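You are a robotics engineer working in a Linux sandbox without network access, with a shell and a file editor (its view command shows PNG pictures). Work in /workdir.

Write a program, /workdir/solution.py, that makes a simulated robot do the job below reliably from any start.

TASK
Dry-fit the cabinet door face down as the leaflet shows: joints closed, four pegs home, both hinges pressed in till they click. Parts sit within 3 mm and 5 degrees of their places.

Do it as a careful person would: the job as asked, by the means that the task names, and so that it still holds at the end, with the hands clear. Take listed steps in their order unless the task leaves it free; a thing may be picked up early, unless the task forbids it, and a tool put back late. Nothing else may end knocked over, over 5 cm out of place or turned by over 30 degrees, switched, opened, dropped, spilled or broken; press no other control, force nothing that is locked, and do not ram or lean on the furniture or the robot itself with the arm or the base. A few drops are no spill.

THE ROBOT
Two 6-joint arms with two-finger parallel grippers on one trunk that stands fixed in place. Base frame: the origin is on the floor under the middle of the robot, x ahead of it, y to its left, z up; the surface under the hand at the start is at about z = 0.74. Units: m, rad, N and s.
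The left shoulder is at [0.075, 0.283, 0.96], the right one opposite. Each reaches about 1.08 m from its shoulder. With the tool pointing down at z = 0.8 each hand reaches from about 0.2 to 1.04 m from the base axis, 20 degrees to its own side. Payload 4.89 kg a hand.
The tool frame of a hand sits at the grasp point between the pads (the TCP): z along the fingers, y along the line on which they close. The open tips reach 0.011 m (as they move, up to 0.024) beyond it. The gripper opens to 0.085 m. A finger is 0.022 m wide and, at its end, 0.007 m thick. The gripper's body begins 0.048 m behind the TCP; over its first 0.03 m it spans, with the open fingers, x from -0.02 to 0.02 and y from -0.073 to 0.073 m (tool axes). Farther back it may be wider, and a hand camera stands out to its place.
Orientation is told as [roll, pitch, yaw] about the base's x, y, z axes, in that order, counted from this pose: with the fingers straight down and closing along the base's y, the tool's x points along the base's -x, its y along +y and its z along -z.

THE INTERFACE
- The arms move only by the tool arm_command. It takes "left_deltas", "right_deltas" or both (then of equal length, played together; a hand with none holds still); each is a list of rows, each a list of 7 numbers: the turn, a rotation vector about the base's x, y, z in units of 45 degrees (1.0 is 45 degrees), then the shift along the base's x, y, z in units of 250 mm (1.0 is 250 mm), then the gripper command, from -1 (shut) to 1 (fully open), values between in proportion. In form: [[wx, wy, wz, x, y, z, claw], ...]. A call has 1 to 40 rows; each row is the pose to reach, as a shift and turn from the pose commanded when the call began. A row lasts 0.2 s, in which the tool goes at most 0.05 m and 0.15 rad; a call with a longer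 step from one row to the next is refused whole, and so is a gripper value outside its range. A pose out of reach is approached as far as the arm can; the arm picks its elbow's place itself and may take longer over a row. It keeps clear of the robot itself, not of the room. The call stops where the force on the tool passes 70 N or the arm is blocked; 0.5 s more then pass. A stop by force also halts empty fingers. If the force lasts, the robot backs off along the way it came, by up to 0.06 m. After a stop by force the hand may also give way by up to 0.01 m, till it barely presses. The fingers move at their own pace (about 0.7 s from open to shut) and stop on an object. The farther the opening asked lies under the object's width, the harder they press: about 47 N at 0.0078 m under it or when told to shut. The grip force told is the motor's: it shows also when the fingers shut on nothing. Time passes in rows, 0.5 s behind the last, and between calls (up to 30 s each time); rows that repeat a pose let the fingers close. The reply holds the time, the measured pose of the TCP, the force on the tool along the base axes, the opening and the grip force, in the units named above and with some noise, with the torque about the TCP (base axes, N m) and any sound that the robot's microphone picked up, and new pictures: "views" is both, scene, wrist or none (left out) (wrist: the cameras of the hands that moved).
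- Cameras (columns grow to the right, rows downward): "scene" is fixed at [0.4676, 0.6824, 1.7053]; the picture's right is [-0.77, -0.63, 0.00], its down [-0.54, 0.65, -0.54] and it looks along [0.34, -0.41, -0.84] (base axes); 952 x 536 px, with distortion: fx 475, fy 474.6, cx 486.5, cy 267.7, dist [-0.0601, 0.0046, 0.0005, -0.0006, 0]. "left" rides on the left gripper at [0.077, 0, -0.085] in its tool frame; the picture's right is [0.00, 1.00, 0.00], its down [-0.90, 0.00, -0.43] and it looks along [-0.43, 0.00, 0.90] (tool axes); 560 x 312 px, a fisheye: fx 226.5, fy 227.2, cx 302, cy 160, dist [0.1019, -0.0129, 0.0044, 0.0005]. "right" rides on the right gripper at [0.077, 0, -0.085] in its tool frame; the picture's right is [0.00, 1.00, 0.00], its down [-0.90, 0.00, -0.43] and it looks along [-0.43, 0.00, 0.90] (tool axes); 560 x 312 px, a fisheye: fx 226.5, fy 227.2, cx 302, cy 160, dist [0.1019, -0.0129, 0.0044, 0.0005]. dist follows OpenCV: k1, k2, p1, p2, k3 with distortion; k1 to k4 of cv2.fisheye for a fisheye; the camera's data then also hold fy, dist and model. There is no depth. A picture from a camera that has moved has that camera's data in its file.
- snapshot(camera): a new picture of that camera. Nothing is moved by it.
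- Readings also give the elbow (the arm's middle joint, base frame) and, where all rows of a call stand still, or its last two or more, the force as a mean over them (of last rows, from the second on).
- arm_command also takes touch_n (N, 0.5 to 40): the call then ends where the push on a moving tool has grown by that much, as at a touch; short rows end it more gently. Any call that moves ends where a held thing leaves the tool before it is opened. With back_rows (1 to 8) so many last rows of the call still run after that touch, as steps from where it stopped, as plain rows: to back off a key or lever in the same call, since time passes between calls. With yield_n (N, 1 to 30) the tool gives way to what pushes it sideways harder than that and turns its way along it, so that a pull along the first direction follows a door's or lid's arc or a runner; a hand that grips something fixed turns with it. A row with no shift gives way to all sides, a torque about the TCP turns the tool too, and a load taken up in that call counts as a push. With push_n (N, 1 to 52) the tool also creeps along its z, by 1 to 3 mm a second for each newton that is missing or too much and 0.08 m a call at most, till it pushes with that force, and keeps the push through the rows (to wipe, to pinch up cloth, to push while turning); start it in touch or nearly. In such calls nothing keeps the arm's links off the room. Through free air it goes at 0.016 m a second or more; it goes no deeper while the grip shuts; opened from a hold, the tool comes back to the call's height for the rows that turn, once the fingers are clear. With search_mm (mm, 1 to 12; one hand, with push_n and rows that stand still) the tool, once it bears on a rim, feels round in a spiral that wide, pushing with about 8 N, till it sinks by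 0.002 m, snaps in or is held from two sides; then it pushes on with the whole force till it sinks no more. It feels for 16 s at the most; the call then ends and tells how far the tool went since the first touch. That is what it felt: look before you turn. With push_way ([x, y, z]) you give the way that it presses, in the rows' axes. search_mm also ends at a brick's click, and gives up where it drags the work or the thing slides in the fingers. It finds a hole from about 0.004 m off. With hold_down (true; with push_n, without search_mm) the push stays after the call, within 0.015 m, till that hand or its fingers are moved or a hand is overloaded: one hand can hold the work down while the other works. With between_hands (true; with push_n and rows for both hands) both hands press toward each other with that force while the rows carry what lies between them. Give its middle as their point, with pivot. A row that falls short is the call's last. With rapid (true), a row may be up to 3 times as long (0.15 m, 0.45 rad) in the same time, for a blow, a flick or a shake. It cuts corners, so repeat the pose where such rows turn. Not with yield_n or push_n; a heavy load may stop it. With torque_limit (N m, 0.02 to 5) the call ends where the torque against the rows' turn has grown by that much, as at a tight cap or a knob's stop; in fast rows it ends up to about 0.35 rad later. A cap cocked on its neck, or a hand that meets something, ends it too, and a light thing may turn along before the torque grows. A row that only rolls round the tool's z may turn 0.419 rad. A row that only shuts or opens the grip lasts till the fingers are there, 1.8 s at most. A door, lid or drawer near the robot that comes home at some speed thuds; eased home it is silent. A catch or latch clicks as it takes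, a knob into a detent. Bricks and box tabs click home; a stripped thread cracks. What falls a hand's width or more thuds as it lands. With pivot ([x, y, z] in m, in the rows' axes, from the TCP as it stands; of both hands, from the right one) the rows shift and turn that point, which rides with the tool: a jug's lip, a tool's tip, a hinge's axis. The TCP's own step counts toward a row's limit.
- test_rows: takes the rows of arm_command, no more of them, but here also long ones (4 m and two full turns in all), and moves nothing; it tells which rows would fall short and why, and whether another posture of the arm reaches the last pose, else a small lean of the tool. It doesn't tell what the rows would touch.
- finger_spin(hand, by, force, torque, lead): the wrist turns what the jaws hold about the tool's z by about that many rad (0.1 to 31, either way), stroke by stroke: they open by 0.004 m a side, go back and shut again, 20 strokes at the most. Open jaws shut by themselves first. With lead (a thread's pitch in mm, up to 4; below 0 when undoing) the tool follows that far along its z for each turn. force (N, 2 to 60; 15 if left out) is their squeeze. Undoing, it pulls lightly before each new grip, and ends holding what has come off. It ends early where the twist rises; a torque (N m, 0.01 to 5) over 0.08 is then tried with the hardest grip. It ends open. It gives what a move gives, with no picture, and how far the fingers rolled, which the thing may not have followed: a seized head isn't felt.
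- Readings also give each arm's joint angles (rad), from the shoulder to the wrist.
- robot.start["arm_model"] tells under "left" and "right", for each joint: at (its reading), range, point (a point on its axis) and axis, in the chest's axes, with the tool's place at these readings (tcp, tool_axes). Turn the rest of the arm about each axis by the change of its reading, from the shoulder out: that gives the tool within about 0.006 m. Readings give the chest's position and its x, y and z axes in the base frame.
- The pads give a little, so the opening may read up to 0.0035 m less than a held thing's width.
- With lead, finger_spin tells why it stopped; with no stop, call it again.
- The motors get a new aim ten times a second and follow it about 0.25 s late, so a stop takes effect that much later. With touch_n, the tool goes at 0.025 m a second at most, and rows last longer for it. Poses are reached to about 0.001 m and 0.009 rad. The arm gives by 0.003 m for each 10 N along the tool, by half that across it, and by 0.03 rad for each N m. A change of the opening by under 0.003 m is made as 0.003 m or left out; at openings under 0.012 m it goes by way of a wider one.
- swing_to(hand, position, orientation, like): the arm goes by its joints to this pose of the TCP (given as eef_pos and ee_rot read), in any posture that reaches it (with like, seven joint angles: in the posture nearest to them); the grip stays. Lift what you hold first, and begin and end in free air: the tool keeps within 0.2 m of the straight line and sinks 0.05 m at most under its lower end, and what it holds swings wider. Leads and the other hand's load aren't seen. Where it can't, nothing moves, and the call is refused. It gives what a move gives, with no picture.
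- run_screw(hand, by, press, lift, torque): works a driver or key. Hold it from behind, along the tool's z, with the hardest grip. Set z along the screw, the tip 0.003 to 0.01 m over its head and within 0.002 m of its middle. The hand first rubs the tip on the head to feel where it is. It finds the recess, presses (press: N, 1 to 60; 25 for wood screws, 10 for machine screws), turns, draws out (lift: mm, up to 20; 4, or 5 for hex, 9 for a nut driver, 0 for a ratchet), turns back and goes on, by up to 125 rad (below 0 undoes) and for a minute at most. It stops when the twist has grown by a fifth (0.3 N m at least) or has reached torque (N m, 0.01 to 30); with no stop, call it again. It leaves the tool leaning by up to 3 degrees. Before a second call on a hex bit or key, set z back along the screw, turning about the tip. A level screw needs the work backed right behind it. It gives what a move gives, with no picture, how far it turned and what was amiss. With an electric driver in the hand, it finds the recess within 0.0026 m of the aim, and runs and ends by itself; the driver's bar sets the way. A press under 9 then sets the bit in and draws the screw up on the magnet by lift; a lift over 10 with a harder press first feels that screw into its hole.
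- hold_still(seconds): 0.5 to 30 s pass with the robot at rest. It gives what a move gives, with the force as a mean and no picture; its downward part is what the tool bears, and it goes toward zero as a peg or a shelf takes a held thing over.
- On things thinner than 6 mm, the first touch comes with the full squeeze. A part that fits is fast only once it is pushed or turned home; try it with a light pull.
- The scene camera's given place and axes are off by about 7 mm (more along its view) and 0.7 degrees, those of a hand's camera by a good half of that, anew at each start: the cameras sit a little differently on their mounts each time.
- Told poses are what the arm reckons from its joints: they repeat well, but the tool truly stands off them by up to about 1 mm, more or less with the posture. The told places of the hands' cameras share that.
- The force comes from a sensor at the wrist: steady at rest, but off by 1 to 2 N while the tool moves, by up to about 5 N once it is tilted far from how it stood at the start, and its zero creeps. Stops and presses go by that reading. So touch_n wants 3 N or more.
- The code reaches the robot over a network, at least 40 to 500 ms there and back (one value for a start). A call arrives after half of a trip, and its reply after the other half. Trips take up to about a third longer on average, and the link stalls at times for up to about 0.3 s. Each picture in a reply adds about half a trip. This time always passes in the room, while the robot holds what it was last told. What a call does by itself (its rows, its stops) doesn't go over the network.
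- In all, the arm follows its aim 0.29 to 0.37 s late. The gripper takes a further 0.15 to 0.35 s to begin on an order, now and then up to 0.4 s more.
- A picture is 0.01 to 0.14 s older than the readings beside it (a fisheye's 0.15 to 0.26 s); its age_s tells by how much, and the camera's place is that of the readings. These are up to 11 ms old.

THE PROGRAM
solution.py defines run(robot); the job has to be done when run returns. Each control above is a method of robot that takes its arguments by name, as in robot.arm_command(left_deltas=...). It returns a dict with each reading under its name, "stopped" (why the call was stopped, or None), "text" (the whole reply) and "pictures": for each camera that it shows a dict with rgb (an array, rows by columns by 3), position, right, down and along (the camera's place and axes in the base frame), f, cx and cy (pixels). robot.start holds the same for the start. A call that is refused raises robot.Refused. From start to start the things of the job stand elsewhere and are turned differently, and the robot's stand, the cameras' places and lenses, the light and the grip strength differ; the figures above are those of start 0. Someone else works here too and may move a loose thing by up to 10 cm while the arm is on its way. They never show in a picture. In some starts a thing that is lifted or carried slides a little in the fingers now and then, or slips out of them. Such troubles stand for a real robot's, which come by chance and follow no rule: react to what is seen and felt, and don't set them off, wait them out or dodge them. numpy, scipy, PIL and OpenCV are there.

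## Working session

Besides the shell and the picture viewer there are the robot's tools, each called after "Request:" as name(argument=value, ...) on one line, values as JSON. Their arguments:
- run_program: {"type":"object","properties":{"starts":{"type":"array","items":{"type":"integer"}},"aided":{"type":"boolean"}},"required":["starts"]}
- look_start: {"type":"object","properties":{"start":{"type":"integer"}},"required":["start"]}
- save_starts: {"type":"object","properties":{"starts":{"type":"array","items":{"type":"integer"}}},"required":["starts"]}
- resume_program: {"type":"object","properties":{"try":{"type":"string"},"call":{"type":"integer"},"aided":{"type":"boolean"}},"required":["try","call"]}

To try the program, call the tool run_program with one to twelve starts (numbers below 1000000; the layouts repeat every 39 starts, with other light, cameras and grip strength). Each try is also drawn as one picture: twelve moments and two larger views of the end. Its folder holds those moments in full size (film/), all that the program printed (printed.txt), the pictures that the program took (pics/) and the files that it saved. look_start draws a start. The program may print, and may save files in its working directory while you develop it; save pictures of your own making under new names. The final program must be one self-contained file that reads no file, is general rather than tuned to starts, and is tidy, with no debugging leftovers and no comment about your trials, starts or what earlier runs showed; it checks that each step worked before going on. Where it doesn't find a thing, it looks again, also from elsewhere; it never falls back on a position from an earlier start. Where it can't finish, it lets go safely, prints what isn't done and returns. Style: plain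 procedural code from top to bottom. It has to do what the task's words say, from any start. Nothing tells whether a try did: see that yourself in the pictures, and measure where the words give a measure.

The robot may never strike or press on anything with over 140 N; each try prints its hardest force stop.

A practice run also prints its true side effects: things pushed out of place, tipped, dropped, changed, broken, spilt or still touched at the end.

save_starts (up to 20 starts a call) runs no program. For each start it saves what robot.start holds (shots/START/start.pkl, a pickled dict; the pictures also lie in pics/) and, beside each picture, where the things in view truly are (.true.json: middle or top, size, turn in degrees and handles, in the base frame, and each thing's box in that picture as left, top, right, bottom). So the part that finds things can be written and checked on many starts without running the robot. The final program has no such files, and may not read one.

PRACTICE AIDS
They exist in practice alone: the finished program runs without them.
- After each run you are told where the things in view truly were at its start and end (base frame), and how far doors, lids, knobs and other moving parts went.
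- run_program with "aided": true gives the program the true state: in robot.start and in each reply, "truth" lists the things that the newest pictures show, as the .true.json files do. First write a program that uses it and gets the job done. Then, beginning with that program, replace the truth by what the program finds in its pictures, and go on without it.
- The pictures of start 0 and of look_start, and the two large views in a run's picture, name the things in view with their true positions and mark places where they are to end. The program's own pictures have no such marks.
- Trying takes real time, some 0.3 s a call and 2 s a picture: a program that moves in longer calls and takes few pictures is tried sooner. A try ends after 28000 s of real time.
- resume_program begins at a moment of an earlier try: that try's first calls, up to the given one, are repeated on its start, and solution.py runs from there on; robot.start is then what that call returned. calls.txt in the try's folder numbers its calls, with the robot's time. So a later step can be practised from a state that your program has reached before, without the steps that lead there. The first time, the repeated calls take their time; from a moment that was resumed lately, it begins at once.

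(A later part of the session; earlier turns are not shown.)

Request:
run_program(starts=[5024,5025,5026,5027,5028,5029,5030,5031,5032,5033,5034,5035])

```text
start 5024: the program ran to its end; ended at 1093 s after 542 calls; force stops 0; side effects: none; picture: runs/026_start5024/film.png
truly, at the start (base frame, m): plain stile middle [0.775, -0.255, 0.758], turned 0.0 degrees; grooved rail middle [0.69, -0.026, 0.758], turned -66.0 degrees; grooved rail middle [0.735, -0.17, 0.758], turned 90.0 degrees; beadboard plank middle [0.687, 0.264, 0.755], turned 1.0 degrees; beadboard plank middle [0.756, 0.518, 0.755], turned -59.0 degrees; beadboard plank middle [0.689, 0.355, 0.755], turned 175.0 degrees; walnut peg middle [0.9, -0.07, 0.769], turned -90.0 degrees; walnut peg middle [0.9, -0.11, 0.769], turned -90.0 degrees; walnut peg middle [0.9, -0.15, 0.769], turned -90.0 degrees; walnut peg middle [0.9, -0.19, 0.769], turned -90.0 degrees; cup hinge middle [0.93, 0.426, 0.757], turned -80.0 degrees; cup hinge middle [0.896, 0.509, 0.761], turned -3.0 degrees; door parts board middle [0.775, 0.13, 0.751], turned -90.0 degrees; hinge stile middle [0.9, 0.13, 0.758], turned -90.0 degrees
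truly, at the end (base frame, m): plain stile middle [0.699, 0.13, 0.758], turned 90.0 degrees; grooved rail middle [0.799, 0.005, 0.758], turned 90.0 degrees; grooved rail middle [0.799, 0.254, 0.758], turned -90.0 degrees; beadboard plank middle [0.75, 0.129, 0.761], turned 90.0 degrees; beadboard plank middle [0.8, 0.129, 0.761], turned -90.0 degrees; beadboard plank middle [0.85, 0.13, 0.761], turned -90.0 degrees; walnut peg middle [0.887, 0.004, 0.772], turned -105.0 degrees; walnut peg middle [0.887, 0.254, 0.772], turned 31.0 degrees; walnut peg middle [0.711, 0.254, 0.772], turned -45.0 degrees; walnut peg middle [0.711, 0.005, 0.772], turned -75.0 degrees; cup hinge middle [0.903, 0.199, 0.795], turned -90.0 degrees; cup hinge middle [0.903, 0.059, 0.795], turned -90.0 degrees

start 5025: the program ran to its end; ended at 1130 s after 533 calls; force stops 0; side effects: none; picture: runs/026_start5025/film.png
truly, at the start (base frame, m): plain stile middle [0.821, -0.289, 0.758], turned 19.0 degrees; grooved rail middle [0.645, 0.157, 0.758], turned 169.0 degrees; grooved rail middle [0.739, -0.018, 0.758], turned 106.0 degrees; beadboard plank middle [0.781, 0.344, 0.755], turned 167.0 degrees; beadboard plank middle [0.735, 0.43, 0.755], turned 0.0 degrees; beadboard plank middle [0.686, 0.567, 0.755], turned 156.0 degrees; walnut peg middle [0.9, -0.07, 0.769], turned -90.0 degrees; walnut peg middle [0.9, -0.11, 0.769], turned -90.0 degrees; walnut peg middle [0.9, -0.15, 0.769], turned -90.0 degrees; walnut peg middle [0.9, -0.19, 0.769], turned -90.0 degrees; cup hinge middle [0.95, 0.381, 0.756], turned -76.0 degrees; cup hinge middle [0.817, 0.224, 0.761], turned -7.0 degrees; door parts board middle [0.775, 0.13, 0.751], turned -90.0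 degrees
truly, at the end (base frame, m): plain stile middle [0.698, 0.129, 0.758], turned 90.0 degrees; grooved rail middle [0.799, 0.254, 0.758], turned -90.0 degrees; grooved rail middle [0.798, 0.004, 0.758], turned 90.0 degrees; beadboard plank middle [0.75, 0.129, 0.761], turned 90.0 degrees; beadboard plank middle [0.85, 0.129, 0.761], turned 90.0 degrees; beadboard plank middle [0.8, 0.129, 0.761], turned 90.0 degrees; walnut peg middle [0.887, 0.254, 0.772], turned -75.0 degrees; walnut peg middle [0.887, 0.004, 0.772], turned -55.0 degrees; walnut peg middle [0.711, 0.254, 0.772], turned -45.0 degrees; walnut peg middle [0.71, 0.003, 0.772], turned -75.0 degrees; cup hinge middle [0.903, 0.199, 0.795], turned -90.0 degrees; cup hinge middle [0.903, 0.059, 0.795], turned -90.0 degrees

start 5026: the program ran to its end; ended at 1118 s after 560 calls; force stops 0; side effects: none; picture: runs/026_start5026/film.png
truly, at the start (base frame, m): plain stile middle [0.785, -0.324, 0.757], turned -29.0 degrees; grooved rail middle [0.7, 0.017, 0.758], turned -38.0 degrees; grooved rail middle [0.735, -0.17, 0.758], turned 90.0 degrees; beadboard plank middle [0.753, 0.282, 0.755], turned 48.0 degrees; beadboard plank middle [0.735, 0.43, 0.755], turned 0.0 degrees; beadboard plank middle [0.704, 0.578, 0.754], turned -6.0 degrees; walnut peg middle [0.9, -0.07, 0.769], turned -90.0 degrees; walnut peg middle [0.9, -0.11, 0.769], turned -90.0 degrees; walnut peg middle [0.9, -0.15, 0.769], turned -90.0 degrees; walnut peg middle [0.9, -0.19, 0.769], turned -90.0 degrees; cup hinge middle [0.903, 0.33, 0.761], turned -77.0 degrees; cup hinge middle [0.944, 0.418, 0.761], turned -173.0 degrees; door parts board middle [0.775, 0.13, 0.751], turned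 -90.0 degrees; hinge stile middle [0.9, 0.13, 0.758], turned -90.0 degrees
truly, at the end (base frame, m): plain stile middle [0.698, 0.13, 0.758], turned 90.0 degrees; grooved rail middle [0.799, 0.005, 0.758], turned 90.0 degrees; grooved rail middle [0.799, 0.256, 0.758], turned -90.0 degrees; beadboard plank middle [0.75, 0.131, 0.761], turned -90.0 degrees; beadboard plank middle [0.85, 0.131, 0.761], turned 90.0 degrees; beadboard plank middle [0.8, 0.13, 0.761], turned -90.0 degrees; walnut peg middle [0.887, 0.255, 0.772], turned -75.0 degrees; walnut peg middle [0.887, 0.005, 0.772], turned -59.0 degrees; walnut peg middle [0.711, 0.255, 0.772], turned -45.0 degrees; walnut peg middle [0.711, 0.005, 0.772], turned -76.0 degrees; cup hinge middle [0.903, 0.06, 0.795], turned -90.0 degrees; cup hinge middle [0.903, 0.2, 0.795], turned -90.0 degrees
Setback: a finger met something beside the rail

start 5027: the program ran to its end; ended at 1158 s after 570 calls; force stops 0; side effects: none; picture: runs/026_start5027/film.png
truly, at the start (base frame, m): plain stile middle [0.775, -0.305, 0.758], turned 0.0 degrees; grooved rail middle [0.756, -0.062, 0.758], turned -98.0 degrees; grooved rail middle [0.735, -0.22, 0.758], turned 90.0 degrees; beadboard plank middle [0.735, 0.295, 0.755], turned 0.0 degrees; beadboard plank middle [0.735, 0.38, 0.755], turned 0.0 degrees; beadboard plank middle [0.903, 0.521, 0.755], turned 166.0 degrees; walnut peg middle [0.9, -0.12, 0.769], turned -90.0 degrees; walnut peg middle [0.9, -0.16, 0.769], turned -90.0 degrees; walnut peg middle [0.9, -0.2, 0.769], turned -90.0 degrees; walnut peg middle [0.9, -0.24, 0.769], turned -90.0 degrees; cup hinge middle [0.766, 0.213, 0.761], turned 104.0 degrees; cup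 hinge middle [0.708, 0.511, 0.76], turned -45.0 degrees; door parts board middle [0.775, 0.08, 0.751], turned -90.0 degrees; hinge stile middle [0.9, 0.08, 0.758], turned -90.0 degrees
truly, at the end (base frame, m): plain stile middle [0.697, 0.079, 0.758], turned 90.0 degrees; grooved rail middle [0.798, -0.046, 0.758], turned 90.0 degrees; grooved rail middle [0.798, 0.204, 0.758], turned -90.0 degrees; beadboard plank middle [0.849, 0.079, 0.761], turned 90.0 degrees; beadboard plank middle [0.799, 0.079, 0.761], turned 90.0 degrees; beadboard plank middle [0.749, 0.079, 0.761], turned 90.0 degrees; walnut peg middle [0.886, -0.046, 0.772], turned -60.0 degrees; walnut peg middle [0.886, 0.204, 0.772], turned -75.0 degrees; walnut peg middle [0.71, 0.204, 0.772], turned -45.0 degrees; walnut peg middle [0.71, -0.046, 0.772], turned 91.0 degrees; cup hinge middle [0.902, 0.149, 0.795], turned -90.0 degrees; cup hinge middle [0.902, 0.009, 0.795], turned -90.0 degrees

start 5028: the program ran to its end; ended at 1667 s after 744 calls; force stops 0; side effects: none; picture: runs/026_start5028/film.png
truly, at the start (base frame, m): plain stile middle [0.825, -0.355, 0.758], turned 0.0 degrees; grooved rail middle [0.697, -0.107, 0.758], turned -7.0 degrees; grooved rail middle [0.785, -0.27, 0.758], turned 90.0 degrees; beadboard plank middle [0.785, 0.245, 0.755], turned 0.0 degrees; beadboard plank middle [0.785, 0.33, 0.755], turned 0.0 degrees; beadboard plank middle [0.785, 0.415, 0.755], turned 0.0 degrees; walnut peg middle [0.95, -0.17, 0.769], turned -90.0 degrees; walnut peg middle [0.95, -0.21, 0.769], turned -90.0 degrees; walnut peg middle [0.95, -0.25, 0.769], turned -90.0 degrees; walnut peg middle [0.95, -0.29, 0.769], turned -90.0 degrees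; cup hinge middle [0.877, 0.163, 0.761], turned -91.0 degrees; cup hinge middle [0.768, 0.183, 0.766], turned 166.0 degrees; door parts board middle [0.825, 0.03, 0.751], turned -90.0 degrees
truly, at the end (base frame, m): plain stile middle [0.747, 0.03, 0.758], turned 90.0 degrees; grooved rail middle [0.848, -0.095, 0.758], turned 90.0 degrees; grooved rail middle [0.848, 0.155, 0.758], turned -90.0 degrees; beadboard plank middle [0.899, 0.03, 0.761], turned 90.0 degrees; beadboard plank middle [0.849, 0.03, 0.761], turned 90.0 degrees; beadboard plank middle [0.799, 0.03, 0.761], turned 90.0 degrees; walnut peg middle [0.936, 0.155, 0.772], turned -89.0 degrees; walnut peg middle [0.761, 0.155, 0.772], turned -61.0 degrees; walnut peg middle [0.936, -0.095, 0.772], turned -75.0 degrees; walnut peg middle [0.76, -0.096, 0.772], turned -75.0 degrees; cup hinge middle [0.952, 0.1, 0.795], turned -90.0 degrees; cup hinge middle [0.952, -0.04, 0.795], turned -90.0 degrees
Setback: a plain stile is not where it was
Setback: a part slipped out of the left hand
Setback: a part slipped out of the left hand
Setback: a part slipped out of the left hand

start 5029: the program ran to its end; ended at 1348 s after 646 calls; force stops 0; side effects: none; picture: runs/026_start5029/film.png
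truly, at the start (base frame, m): plain stile middle [0.775, -0.255, 0.758], turned 0.0 degrees; grooved rail middle [0.672, -0.008, 0.758], turned -21.0 degrees; grooved rail middle [0.735, -0.17, 0.758], turned 90.0 degrees; beadboard plank middle [0.643, 0.259, 0.755], turned 106.0 degrees; beadboard plank middle [0.735, 0.43, 0.755], turned 0.0 degrees; beadboard plank middle [0.758, 0.576, 0.755], turned -95.0 degrees; walnut peg middle [0.9, -0.07, 0.769], turned -90.0 degrees; walnut peg middle [0.9, -0.11, 0.769], turned -90.0 degrees; walnut peg middle [0.9, -0.15, 0.769], turned -90.0 degrees; walnut peg middle [0.9, -0.19, 0.769], turned -90.0 degrees; cup hinge middle [0.937, 0.56, 0.756], turned -111.0 degrees; cup hinge middle [0.94, 0.391, 0.759], turned -49.0 degrees; door parts board middle [0.775, 0.13, 0.751], turned -90.0 degrees
truly, at the end (base frame, m): plain stile middle [0.697, 0.13, 0.758], turned 90.0 degrees; grooved rail middle [0.798, 0.005, 0.758], turned 90.0 degrees; grooved rail middle [0.797, 0.255, 0.758], turned -90.0 degrees; beadboard plank middle [0.849, 0.13, 0.761], turned -90.0 degrees; beadboard plank middle [0.799, 0.13, 0.761], turned -90.0 degrees; beadboard plank middle [0.749, 0.13, 0.761], turned 90.0 degrees; walnut peg middle [0.885, 0.254, 0.772], turned -75.0 degrees; walnut peg middle [0.887, 0.004, 0.772], turned -75.0 degrees; walnut peg middle [0.71, 0.255, 0.772], turned -44.0 degrees; walnut peg middle [0.71, 0.005, 0.772], turned -75.0 degrees; cup hinge middle [0.903, 0.06, 0.795], turned -89.0 degrees; cup hinge middle [0.902, 0.2, 0.795], turned -90.0 degrees
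Setback: a finger met something beside the rail
Setback: the hinge has turned in the fingers

start 5030: the program ran to its end; ended at 1604 s after 741 calls; force stops 0; side effects: none; picture: runs/026_start5030/film.png
truly, at the start (base frame, m): plain stile middle [0.747, -0.273, 0.758], turned -10.0 degrees; grooved rail middle [0.686, -0.05, 0.758], turned -60.0 degrees; grooved rail middle [0.735, -0.17, 0.758], turned 90.0 degrees; beadboard plank middle [0.728, 0.315, 0.755], turned -14.0 degrees; beadboard plank middle [0.735, 0.43, 0.755], turned 0.0 degrees; beadboard plank middle [0.777, 0.581, 0.754], turned -71.0 degrees; walnut peg middle [0.9, -0.07, 0.769], turned -90.0 degrees; walnut peg middle [0.9, -0.11, 0.769], turned -90.0 degrees; walnut peg middle [0.9, -0.15, 0.769], turned -90.0 degrees; walnut peg middle [0.9, -0.19, 0.769], turned -90.0 degrees; cup hinge middle [0.834, 0.02, 0.764], turned 75.0 degrees; cup hinge middle [0.9, 0.569, 0.757], turned 129.0 degrees; door parts board middle [0.775, 0.13, 0.751], turned -90.0 degrees; hinge stile middle [0.9, 0.13, 0.758], turned -90.0 degrees
truly, at the end (base frame, m): plain stile middle [0.698, 0.129, 0.758], turned 90.0 degrees; grooved rail middle [0.799, 0.005, 0.758], turned 90.0 degrees; grooved rail middle [0.799, 0.254, 0.758], turned -90.0 degrees; beadboard plank middle [0.85, 0.129, 0.761], turned -90.0 degrees; beadboard plank middle [0.8, 0.13, 0.761], turned 90.0 degrees; beadboard plank middle [0.75, 0.13, 0.761], turned -90.0 degrees; walnut peg middle [0.887, 0.005, 0.772], turned -92.0 degrees; walnut peg middle [0.887, 0.254, 0.772], turned -90.0 degrees; walnut peg middle [0.711, 0.254, 0.772], turned -44.0 degrees; walnut peg middle [0.711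, 0.004, 0.772], turned 89.0 degrees; cup hinge middle [0.903, 0.06, 0.795], turned -90.0 degrees; cup hinge middle [0.903, 0.2, 0.795], turned -90.0 degrees
Setback: a part slipped out of the left hand
Setback: a part slipped out of the right hand
Setback: a part slipped out of the left hand

start 5031: the program ran to its end; ended at 1255 s after 555 calls; force stops 0; side effects: none; picture: runs/026_start5031/film.png
truly, at the start (base frame, m): plain stile middle [0.942, -0.221, 0.758], turned 178.0 degrees; grooved rail middle [0.696, 0.017, 0.758], turned 64.0 degrees; grooved rail middle [0.724, -0.22, 0.758], turned 4.0 degrees; beadboard plank middle [0.735, 0.395, 0.755], turned 0.0 degrees; beadboard plank middle [0.735, 0.48, 0.755], turned 0.0 degrees; beadboard plank middle [0.714, 0.612, 0.755], turned -170.0 degrees; walnut peg middle [0.9, -0.02, 0.769], turned -90.0 degrees; walnut peg middle [0.9, -0.06, 0.769], turned -90.0 degrees; walnut peg middle [0.9, -0.1, 0.769], turned -90.0 degrees; walnut peg middle [0.9, -0.14, 0.769], turned -90.0 degrees; cup hinge middle [0.894, 0.635, 0.756], turned -89.0 degrees; cup hinge middle [0.772, 0.303, 0.761], turned -171.0 degrees; door parts board middle [0.775, 0.18, 0.751], turned -90.0 degrees
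truly, at the end (base frame, m): plain stile middle [0.698, 0.179, 0.758], turned 90.0 degrees; grooved rail middle [0.799, 0.054, 0.758], turned 90.0 degrees; grooved rail middle [0.799, 0.304, 0.758], turned -90.0 degrees; beadboard plank middle [0.85, 0.179, 0.761], turned 90.0 degrees; beadboard plank middle [0.8, 0.179, 0.761], turned 90.0 degrees; beadboard plank middle [0.75, 0.179, 0.761], turned 90.0 degrees; walnut peg middle [0.886, 0.055, 0.772], turned -105.0 degrees; walnut peg middle [0.887, 0.304, 0.772], turned -75.0 degrees; walnut peg middle [0.711, 0.304, 0.772], turned -45.0 degrees; walnut peg middle [0.711, 0.054, 0.772], turned -75.0 degrees; cup hinge middle [0.903, 0.249, 0.795], turned -90.0 degrees; cup hinge middle [0.903, 0.109, 0.795], turned -90.0 degrees

start 5032: the program ran to its end; ended at 1031 s after 511 calls; force stops 0; side effects: none; picture: runs/026_start5032/film.png
truly, at the start (base frame, m): plain stile middle [0.852, -0.287, 0.758], turned -14.0 degrees; grooved rail middle [0.756, -0.004, 0.758], turned 23.0 degrees; grooved rail middle [0.735, -0.17, 0.758], turned 90.0 degrees; beadboard plank middle [0.696, 0.26, 0.755], turned 80.0 degrees; beadboard plank middle [0.735, 0.43, 0.755], turned 0.0 degrees; beadboard plank middle [0.769, 0.553, 0.755], turned -176.0 degrees; walnut peg middle [0.9, -0.07, 0.769], turned -90.0 degrees; walnut peg middle [0.9, -0.11, 0.769], turned -90.0 degrees; walnut peg middle [0.9, -0.15, 0.769], turned -90.0 degrees; walnut peg middle [0.9, -0.19, 0.769], turned -90.0 degrees; cup hinge middle [0.814, 0.154, 0.761], turned 101.0 degrees; cup hinge middle [0.905, 0.348, 0.761], turned -140.0 degrees; door parts board middle [0.775, 0.13, 0.751], turned -90.0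 degrees
truly, at the end (base frame, m): plain stile middle [0.698, 0.13, 0.758], turned 90.0 degrees; grooved rail middle [0.799, 0.006, 0.758], turned 90.0 degrees; grooved rail middle [0.799, 0.256, 0.758], turned -90.0 degrees; beadboard plank middle [0.75, 0.131, 0.761], turned -90.0 degrees; beadboard plank middle [0.85, 0.131, 0.761], turned 90.0 degrees; beadboard plank middle [0.8, 0.13, 0.761], turned 90.0 degrees; walnut peg middle [0.887, 0.256, 0.772], turned -76.0 degrees; walnut peg middle [0.887, 0.006, 0.772], turned -60.0 degrees; walnut peg middle [0.711, 0.255, 0.772], turned -2.0 degrees; walnut peg middle [0.712, 0.005, 0.772], turned -75.0 degrees; cup hinge middle [0.903, 0.061, 0.795], turned -90.0 degrees; cup hinge middle [0.903, 0.201, 0.795], turned -90.0 degrees

start 5033: the program ran to its end; ended at 1172 s after 555 calls; force stops 0; side effects: none; picture: runs/026_start5033/film.png
truly, at the start (base frame, m): plain stile middle [0.724, -0.312, 0.758], turned 160.0 degrees; grooved rail middle [0.766, 0.001, 0.758], turned 150.0 degrees; grooved rail middle [0.735, -0.17, 0.758], turned 90.0 degrees; beadboard plank middle [0.735, 0.345, 0.755], turned 0.0 degrees; beadboard plank middle [0.735, 0.43, 0.755], turned 0.0 degrees; beadboard plank middle [0.735, 0.515, 0.755], turned 0.0 degrees; walnut peg middle [0.9, -0.07, 0.769], turned -90.0 degrees; walnut peg middle [0.9, -0.11, 0.769], turned -90.0 degrees; walnut peg middle [0.9, -0.15, 0.769], turned -90.0 degrees; walnut peg middle [0.9, -0.19, 0.769], turned -90.0 degrees; cup hinge middle [0.753, 0.267, 0.761], turned 113.0 degrees; cup hinge middle [0.952, 0.52, 0.757], turned 79.0 degrees; door parts board middle [0.775, 0.13, 0.751], turned -90.0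 degrees; hinge stile middle [0.899, 0.13, 0.758], turned -90.0 degrees
truly, at the end (base frame, m): plain stile middle [0.698, 0.129, 0.758], turned 90.0 degrees; grooved rail middle [0.798, 0.005, 0.758], turned 90.0 degrees; grooved rail middle [0.799, 0.255, 0.758], turned -90.0 degrees; beadboard plank middle [0.849, 0.129, 0.761], turned 90.0 degrees; beadboard plank middle [0.799, 0.129, 0.761], turned 90.0 degrees; beadboard plank middle [0.749, 0.13, 0.761], turned -90.0 degrees; walnut peg middle [0.887, 0.255, 0.772], turned -75.0 degrees; walnut peg middle [0.886, 0.005, 0.772], turned -61.0 degrees; walnut peg middle [0.71, 0.254, 0.772], turned -46.0 degrees; walnut peg middle [0.711, 0.004, 0.772], turned -75.0 degrees; cup hinge middle [0.902, 0.059, 0.795], turned -90.0 degrees; cup hinge middle [0.902, 0.199, 0.795], turned -90.0 degrees

start 5034: the program ran to its end; ended at 1019 s after 537 calls; force stops 0; side effects: none; picture: runs/026_start5034/film.png
truly, at the start (base frame, m): plain stile middle [0.846, -0.237, 0.758], turned 180.0 degrees; grooved rail middle [0.715, -0.053, 0.758], turned -70.0 degrees; grooved rail middle [0.743, -0.163, 0.758], turned -84.0 degrees; beadboard plank middle [0.735, 0.345, 0.755], turned 0.0 degrees; beadboard plank middle [0.735, 0.43, 0.755], turned 0.0 degrees; beadboard plank middle [0.735, 0.515, 0.755], turned 0.0 degrees; walnut peg middle [0.9, -0.07, 0.769], turned -90.0 degrees; walnut peg middle [0.9, -0.11, 0.769], turned -90.0 degrees; walnut peg middle [0.9, -0.15, 0.769], turned -90.0 degrees; walnut peg middle [0.9, -0.19, 0.769], turned -90.0 degrees; cup hinge middle [0.817, 0.244, 0.761], turned -24.0 degrees; cup hinge middle [0.91, 0.518, 0.761], turned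 171.0 degrees; door parts board middle [0.775, 0.13, 0.751], turned -90.0 degrees; hinge stile middle [0.9, 0.13, 0.758], turned -90.0 degrees
truly, at the end (base frame, m): plain stile middle [0.698, 0.13, 0.758], turned 90.0 degrees; grooved rail middle [0.799, 0.005, 0.758], turned 90.0 degrees; grooved rail middle [0.799, 0.255, 0.758], turned -90.0 degrees; beadboard plank middle [0.85, 0.13, 0.761], turned 90.0 degrees; beadboard plank middle [0.8, 0.131, 0.761], turned 90.0 degrees; beadboard plank middle [0.75, 0.13, 0.761], turned -90.0 degrees; walnut peg middle [0.887, 0.004, 0.772], turned -104.0 degrees; walnut peg middle [0.887, 0.255, 0.772], turned -90.0 degrees; walnut peg middle [0.711, 0.255, 0.772], turned -45.0 degrees; walnut peg middle [0.711, 0.005, 0.772], turned 89.0 degrees; cup hinge middle [0.903, 0.059, 0.795], turned -90.0 degrees; cup hinge middle [0.903, 0.199, 0.795], turned -90.0 degrees

start 5035: the program ran to its end; ended at 1557 s after 731 calls; force stops 0; side effects: none; picture: runs/026_start5035/film.png
truly, at the start (base frame, m): plain stile middle [0.759, -0.161, 0.758], turned 173.0 degrees; grooved rail middle [0.634, 0.188, 0.758], turned 161.0 degrees; grooved rail middle [0.735, -0.07, 0.758], turned 90.0 degrees; beadboard plank middle [0.828, 0.19, 0.755], turned -93.0 degrees; beadboard plank middle [0.715, 0.501, 0.755], turned 20.0 degrees; beadboard plank middle [0.72, 0.66, 0.755], turned 167.0 degrees; walnut peg middle [0.9, 0.03, 0.769], turned -90.0 degrees; walnut peg middle [0.9, -0.01, 0.769], turned -90.0 degrees; walnut peg middle [0.9, -0.05, 0.769], turned -90.0 degrees; walnut peg middle [0.9, -0.09, 0.769], turned -90.0 degrees; cup hinge middle [0.81, 0.363, 0.761], turned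 88.0 degrees; cup hinge middle [0.713, 0.346, 0.761], turned -41.0 degrees; door parts board middle [0.775, 0.23, 0.751], turned -90.0 degrees
truly, at the end (base frame, m): plain stile middle [0.698, 0.23, 0.758], turned 90.0 degrees; grooved rail middle [0.799, 0.105, 0.758], turned 90.0 degrees; grooved rail middle [0.799, 0.355, 0.758], turned -90.0 degrees; beadboard plank middle [0.85, 0.231, 0.761], turned 90.0 degrees; beadboard plank middle [0.8, 0.231, 0.761], turned 90.0 degrees; beadboard plank middle [0.75, 0.23, 0.761], turned 90.0 degrees; walnut peg middle [0.887, 0.106, 0.772], turned -75.0 degrees; walnut peg middle [0.711, 0.105, 0.772], turned 165.0 degrees; walnut peg middle [0.888, 0.356, 0.772], turned -75.0 degrees; walnut peg middle [0.711, 0.355, 0.772], turned 105.0 degrees; cup hinge middle [0.903, 0.301, 0.795], turned -90.0 degrees; cup hinge middle [0.903, 0.161, 0.795], turned -90.0 degrees
Setback: a part slipped out of the left hand
```

```bash
cd /workdir; cmp solution.py /tmp/final_026.py && echo "solution.py is the tested file"; grep -c -i "DBG\|inject\|pickle\|open(\|truth" solution.py; grep -n "^import\|^from" solution.py; cat runs/026_start*/printed.txt | sort | uniq -c; grep -l slipped runs/026_start*/printed.txt
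```

```text
solution.py is the tested file
0
2:import cv2
3:import numpy as np
4:from scipy.spatial.transform import Rotation
      2 Setback: a finger met something beside the rail
      6 Setback: a part slipped out of the left hand
      1 Setback: a part slipped out of the right hand
      1 Setback: a plain stile is not where it was
      1 Setback: the hinge has turned in the fingers
runs/026_start5028/printed.txt
runs/026_start5030/printed.txt
runs/026_start5035/printed.txt
```

View /workdir/runs/026_start5028/film.png

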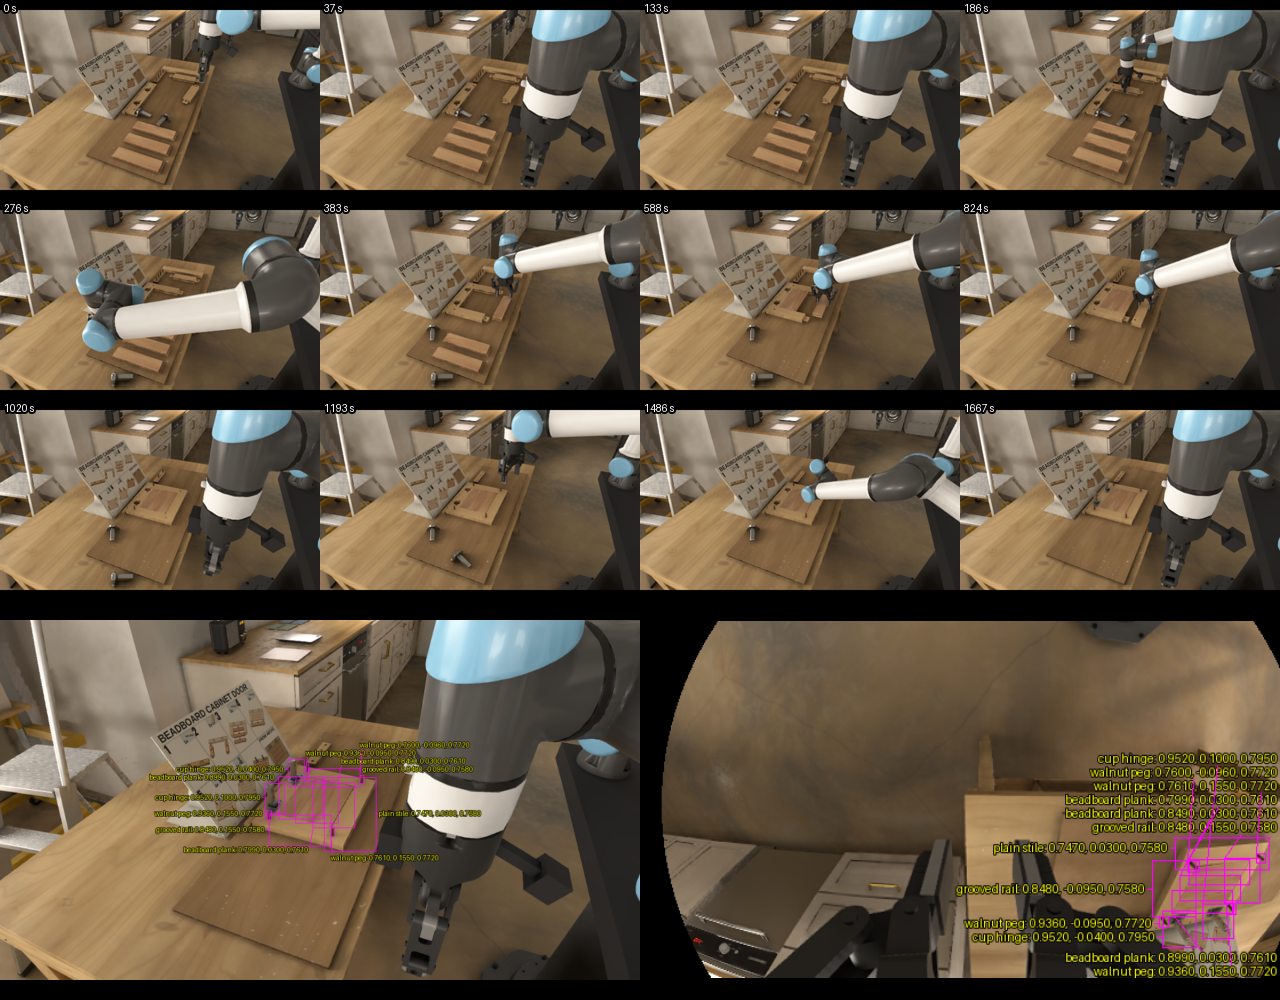

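View /workdir/runs/026_start5030/film.png

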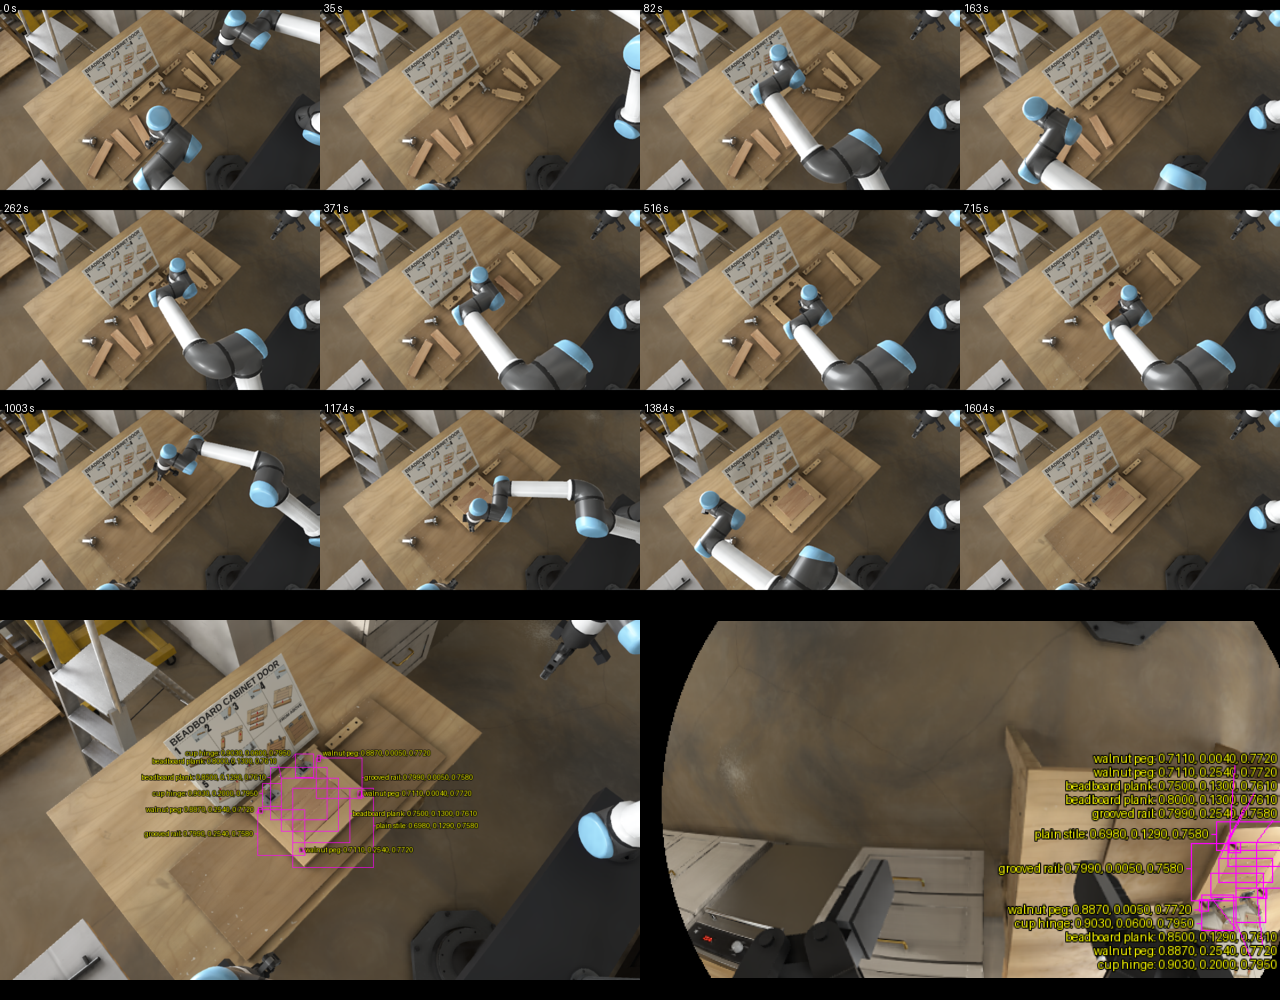

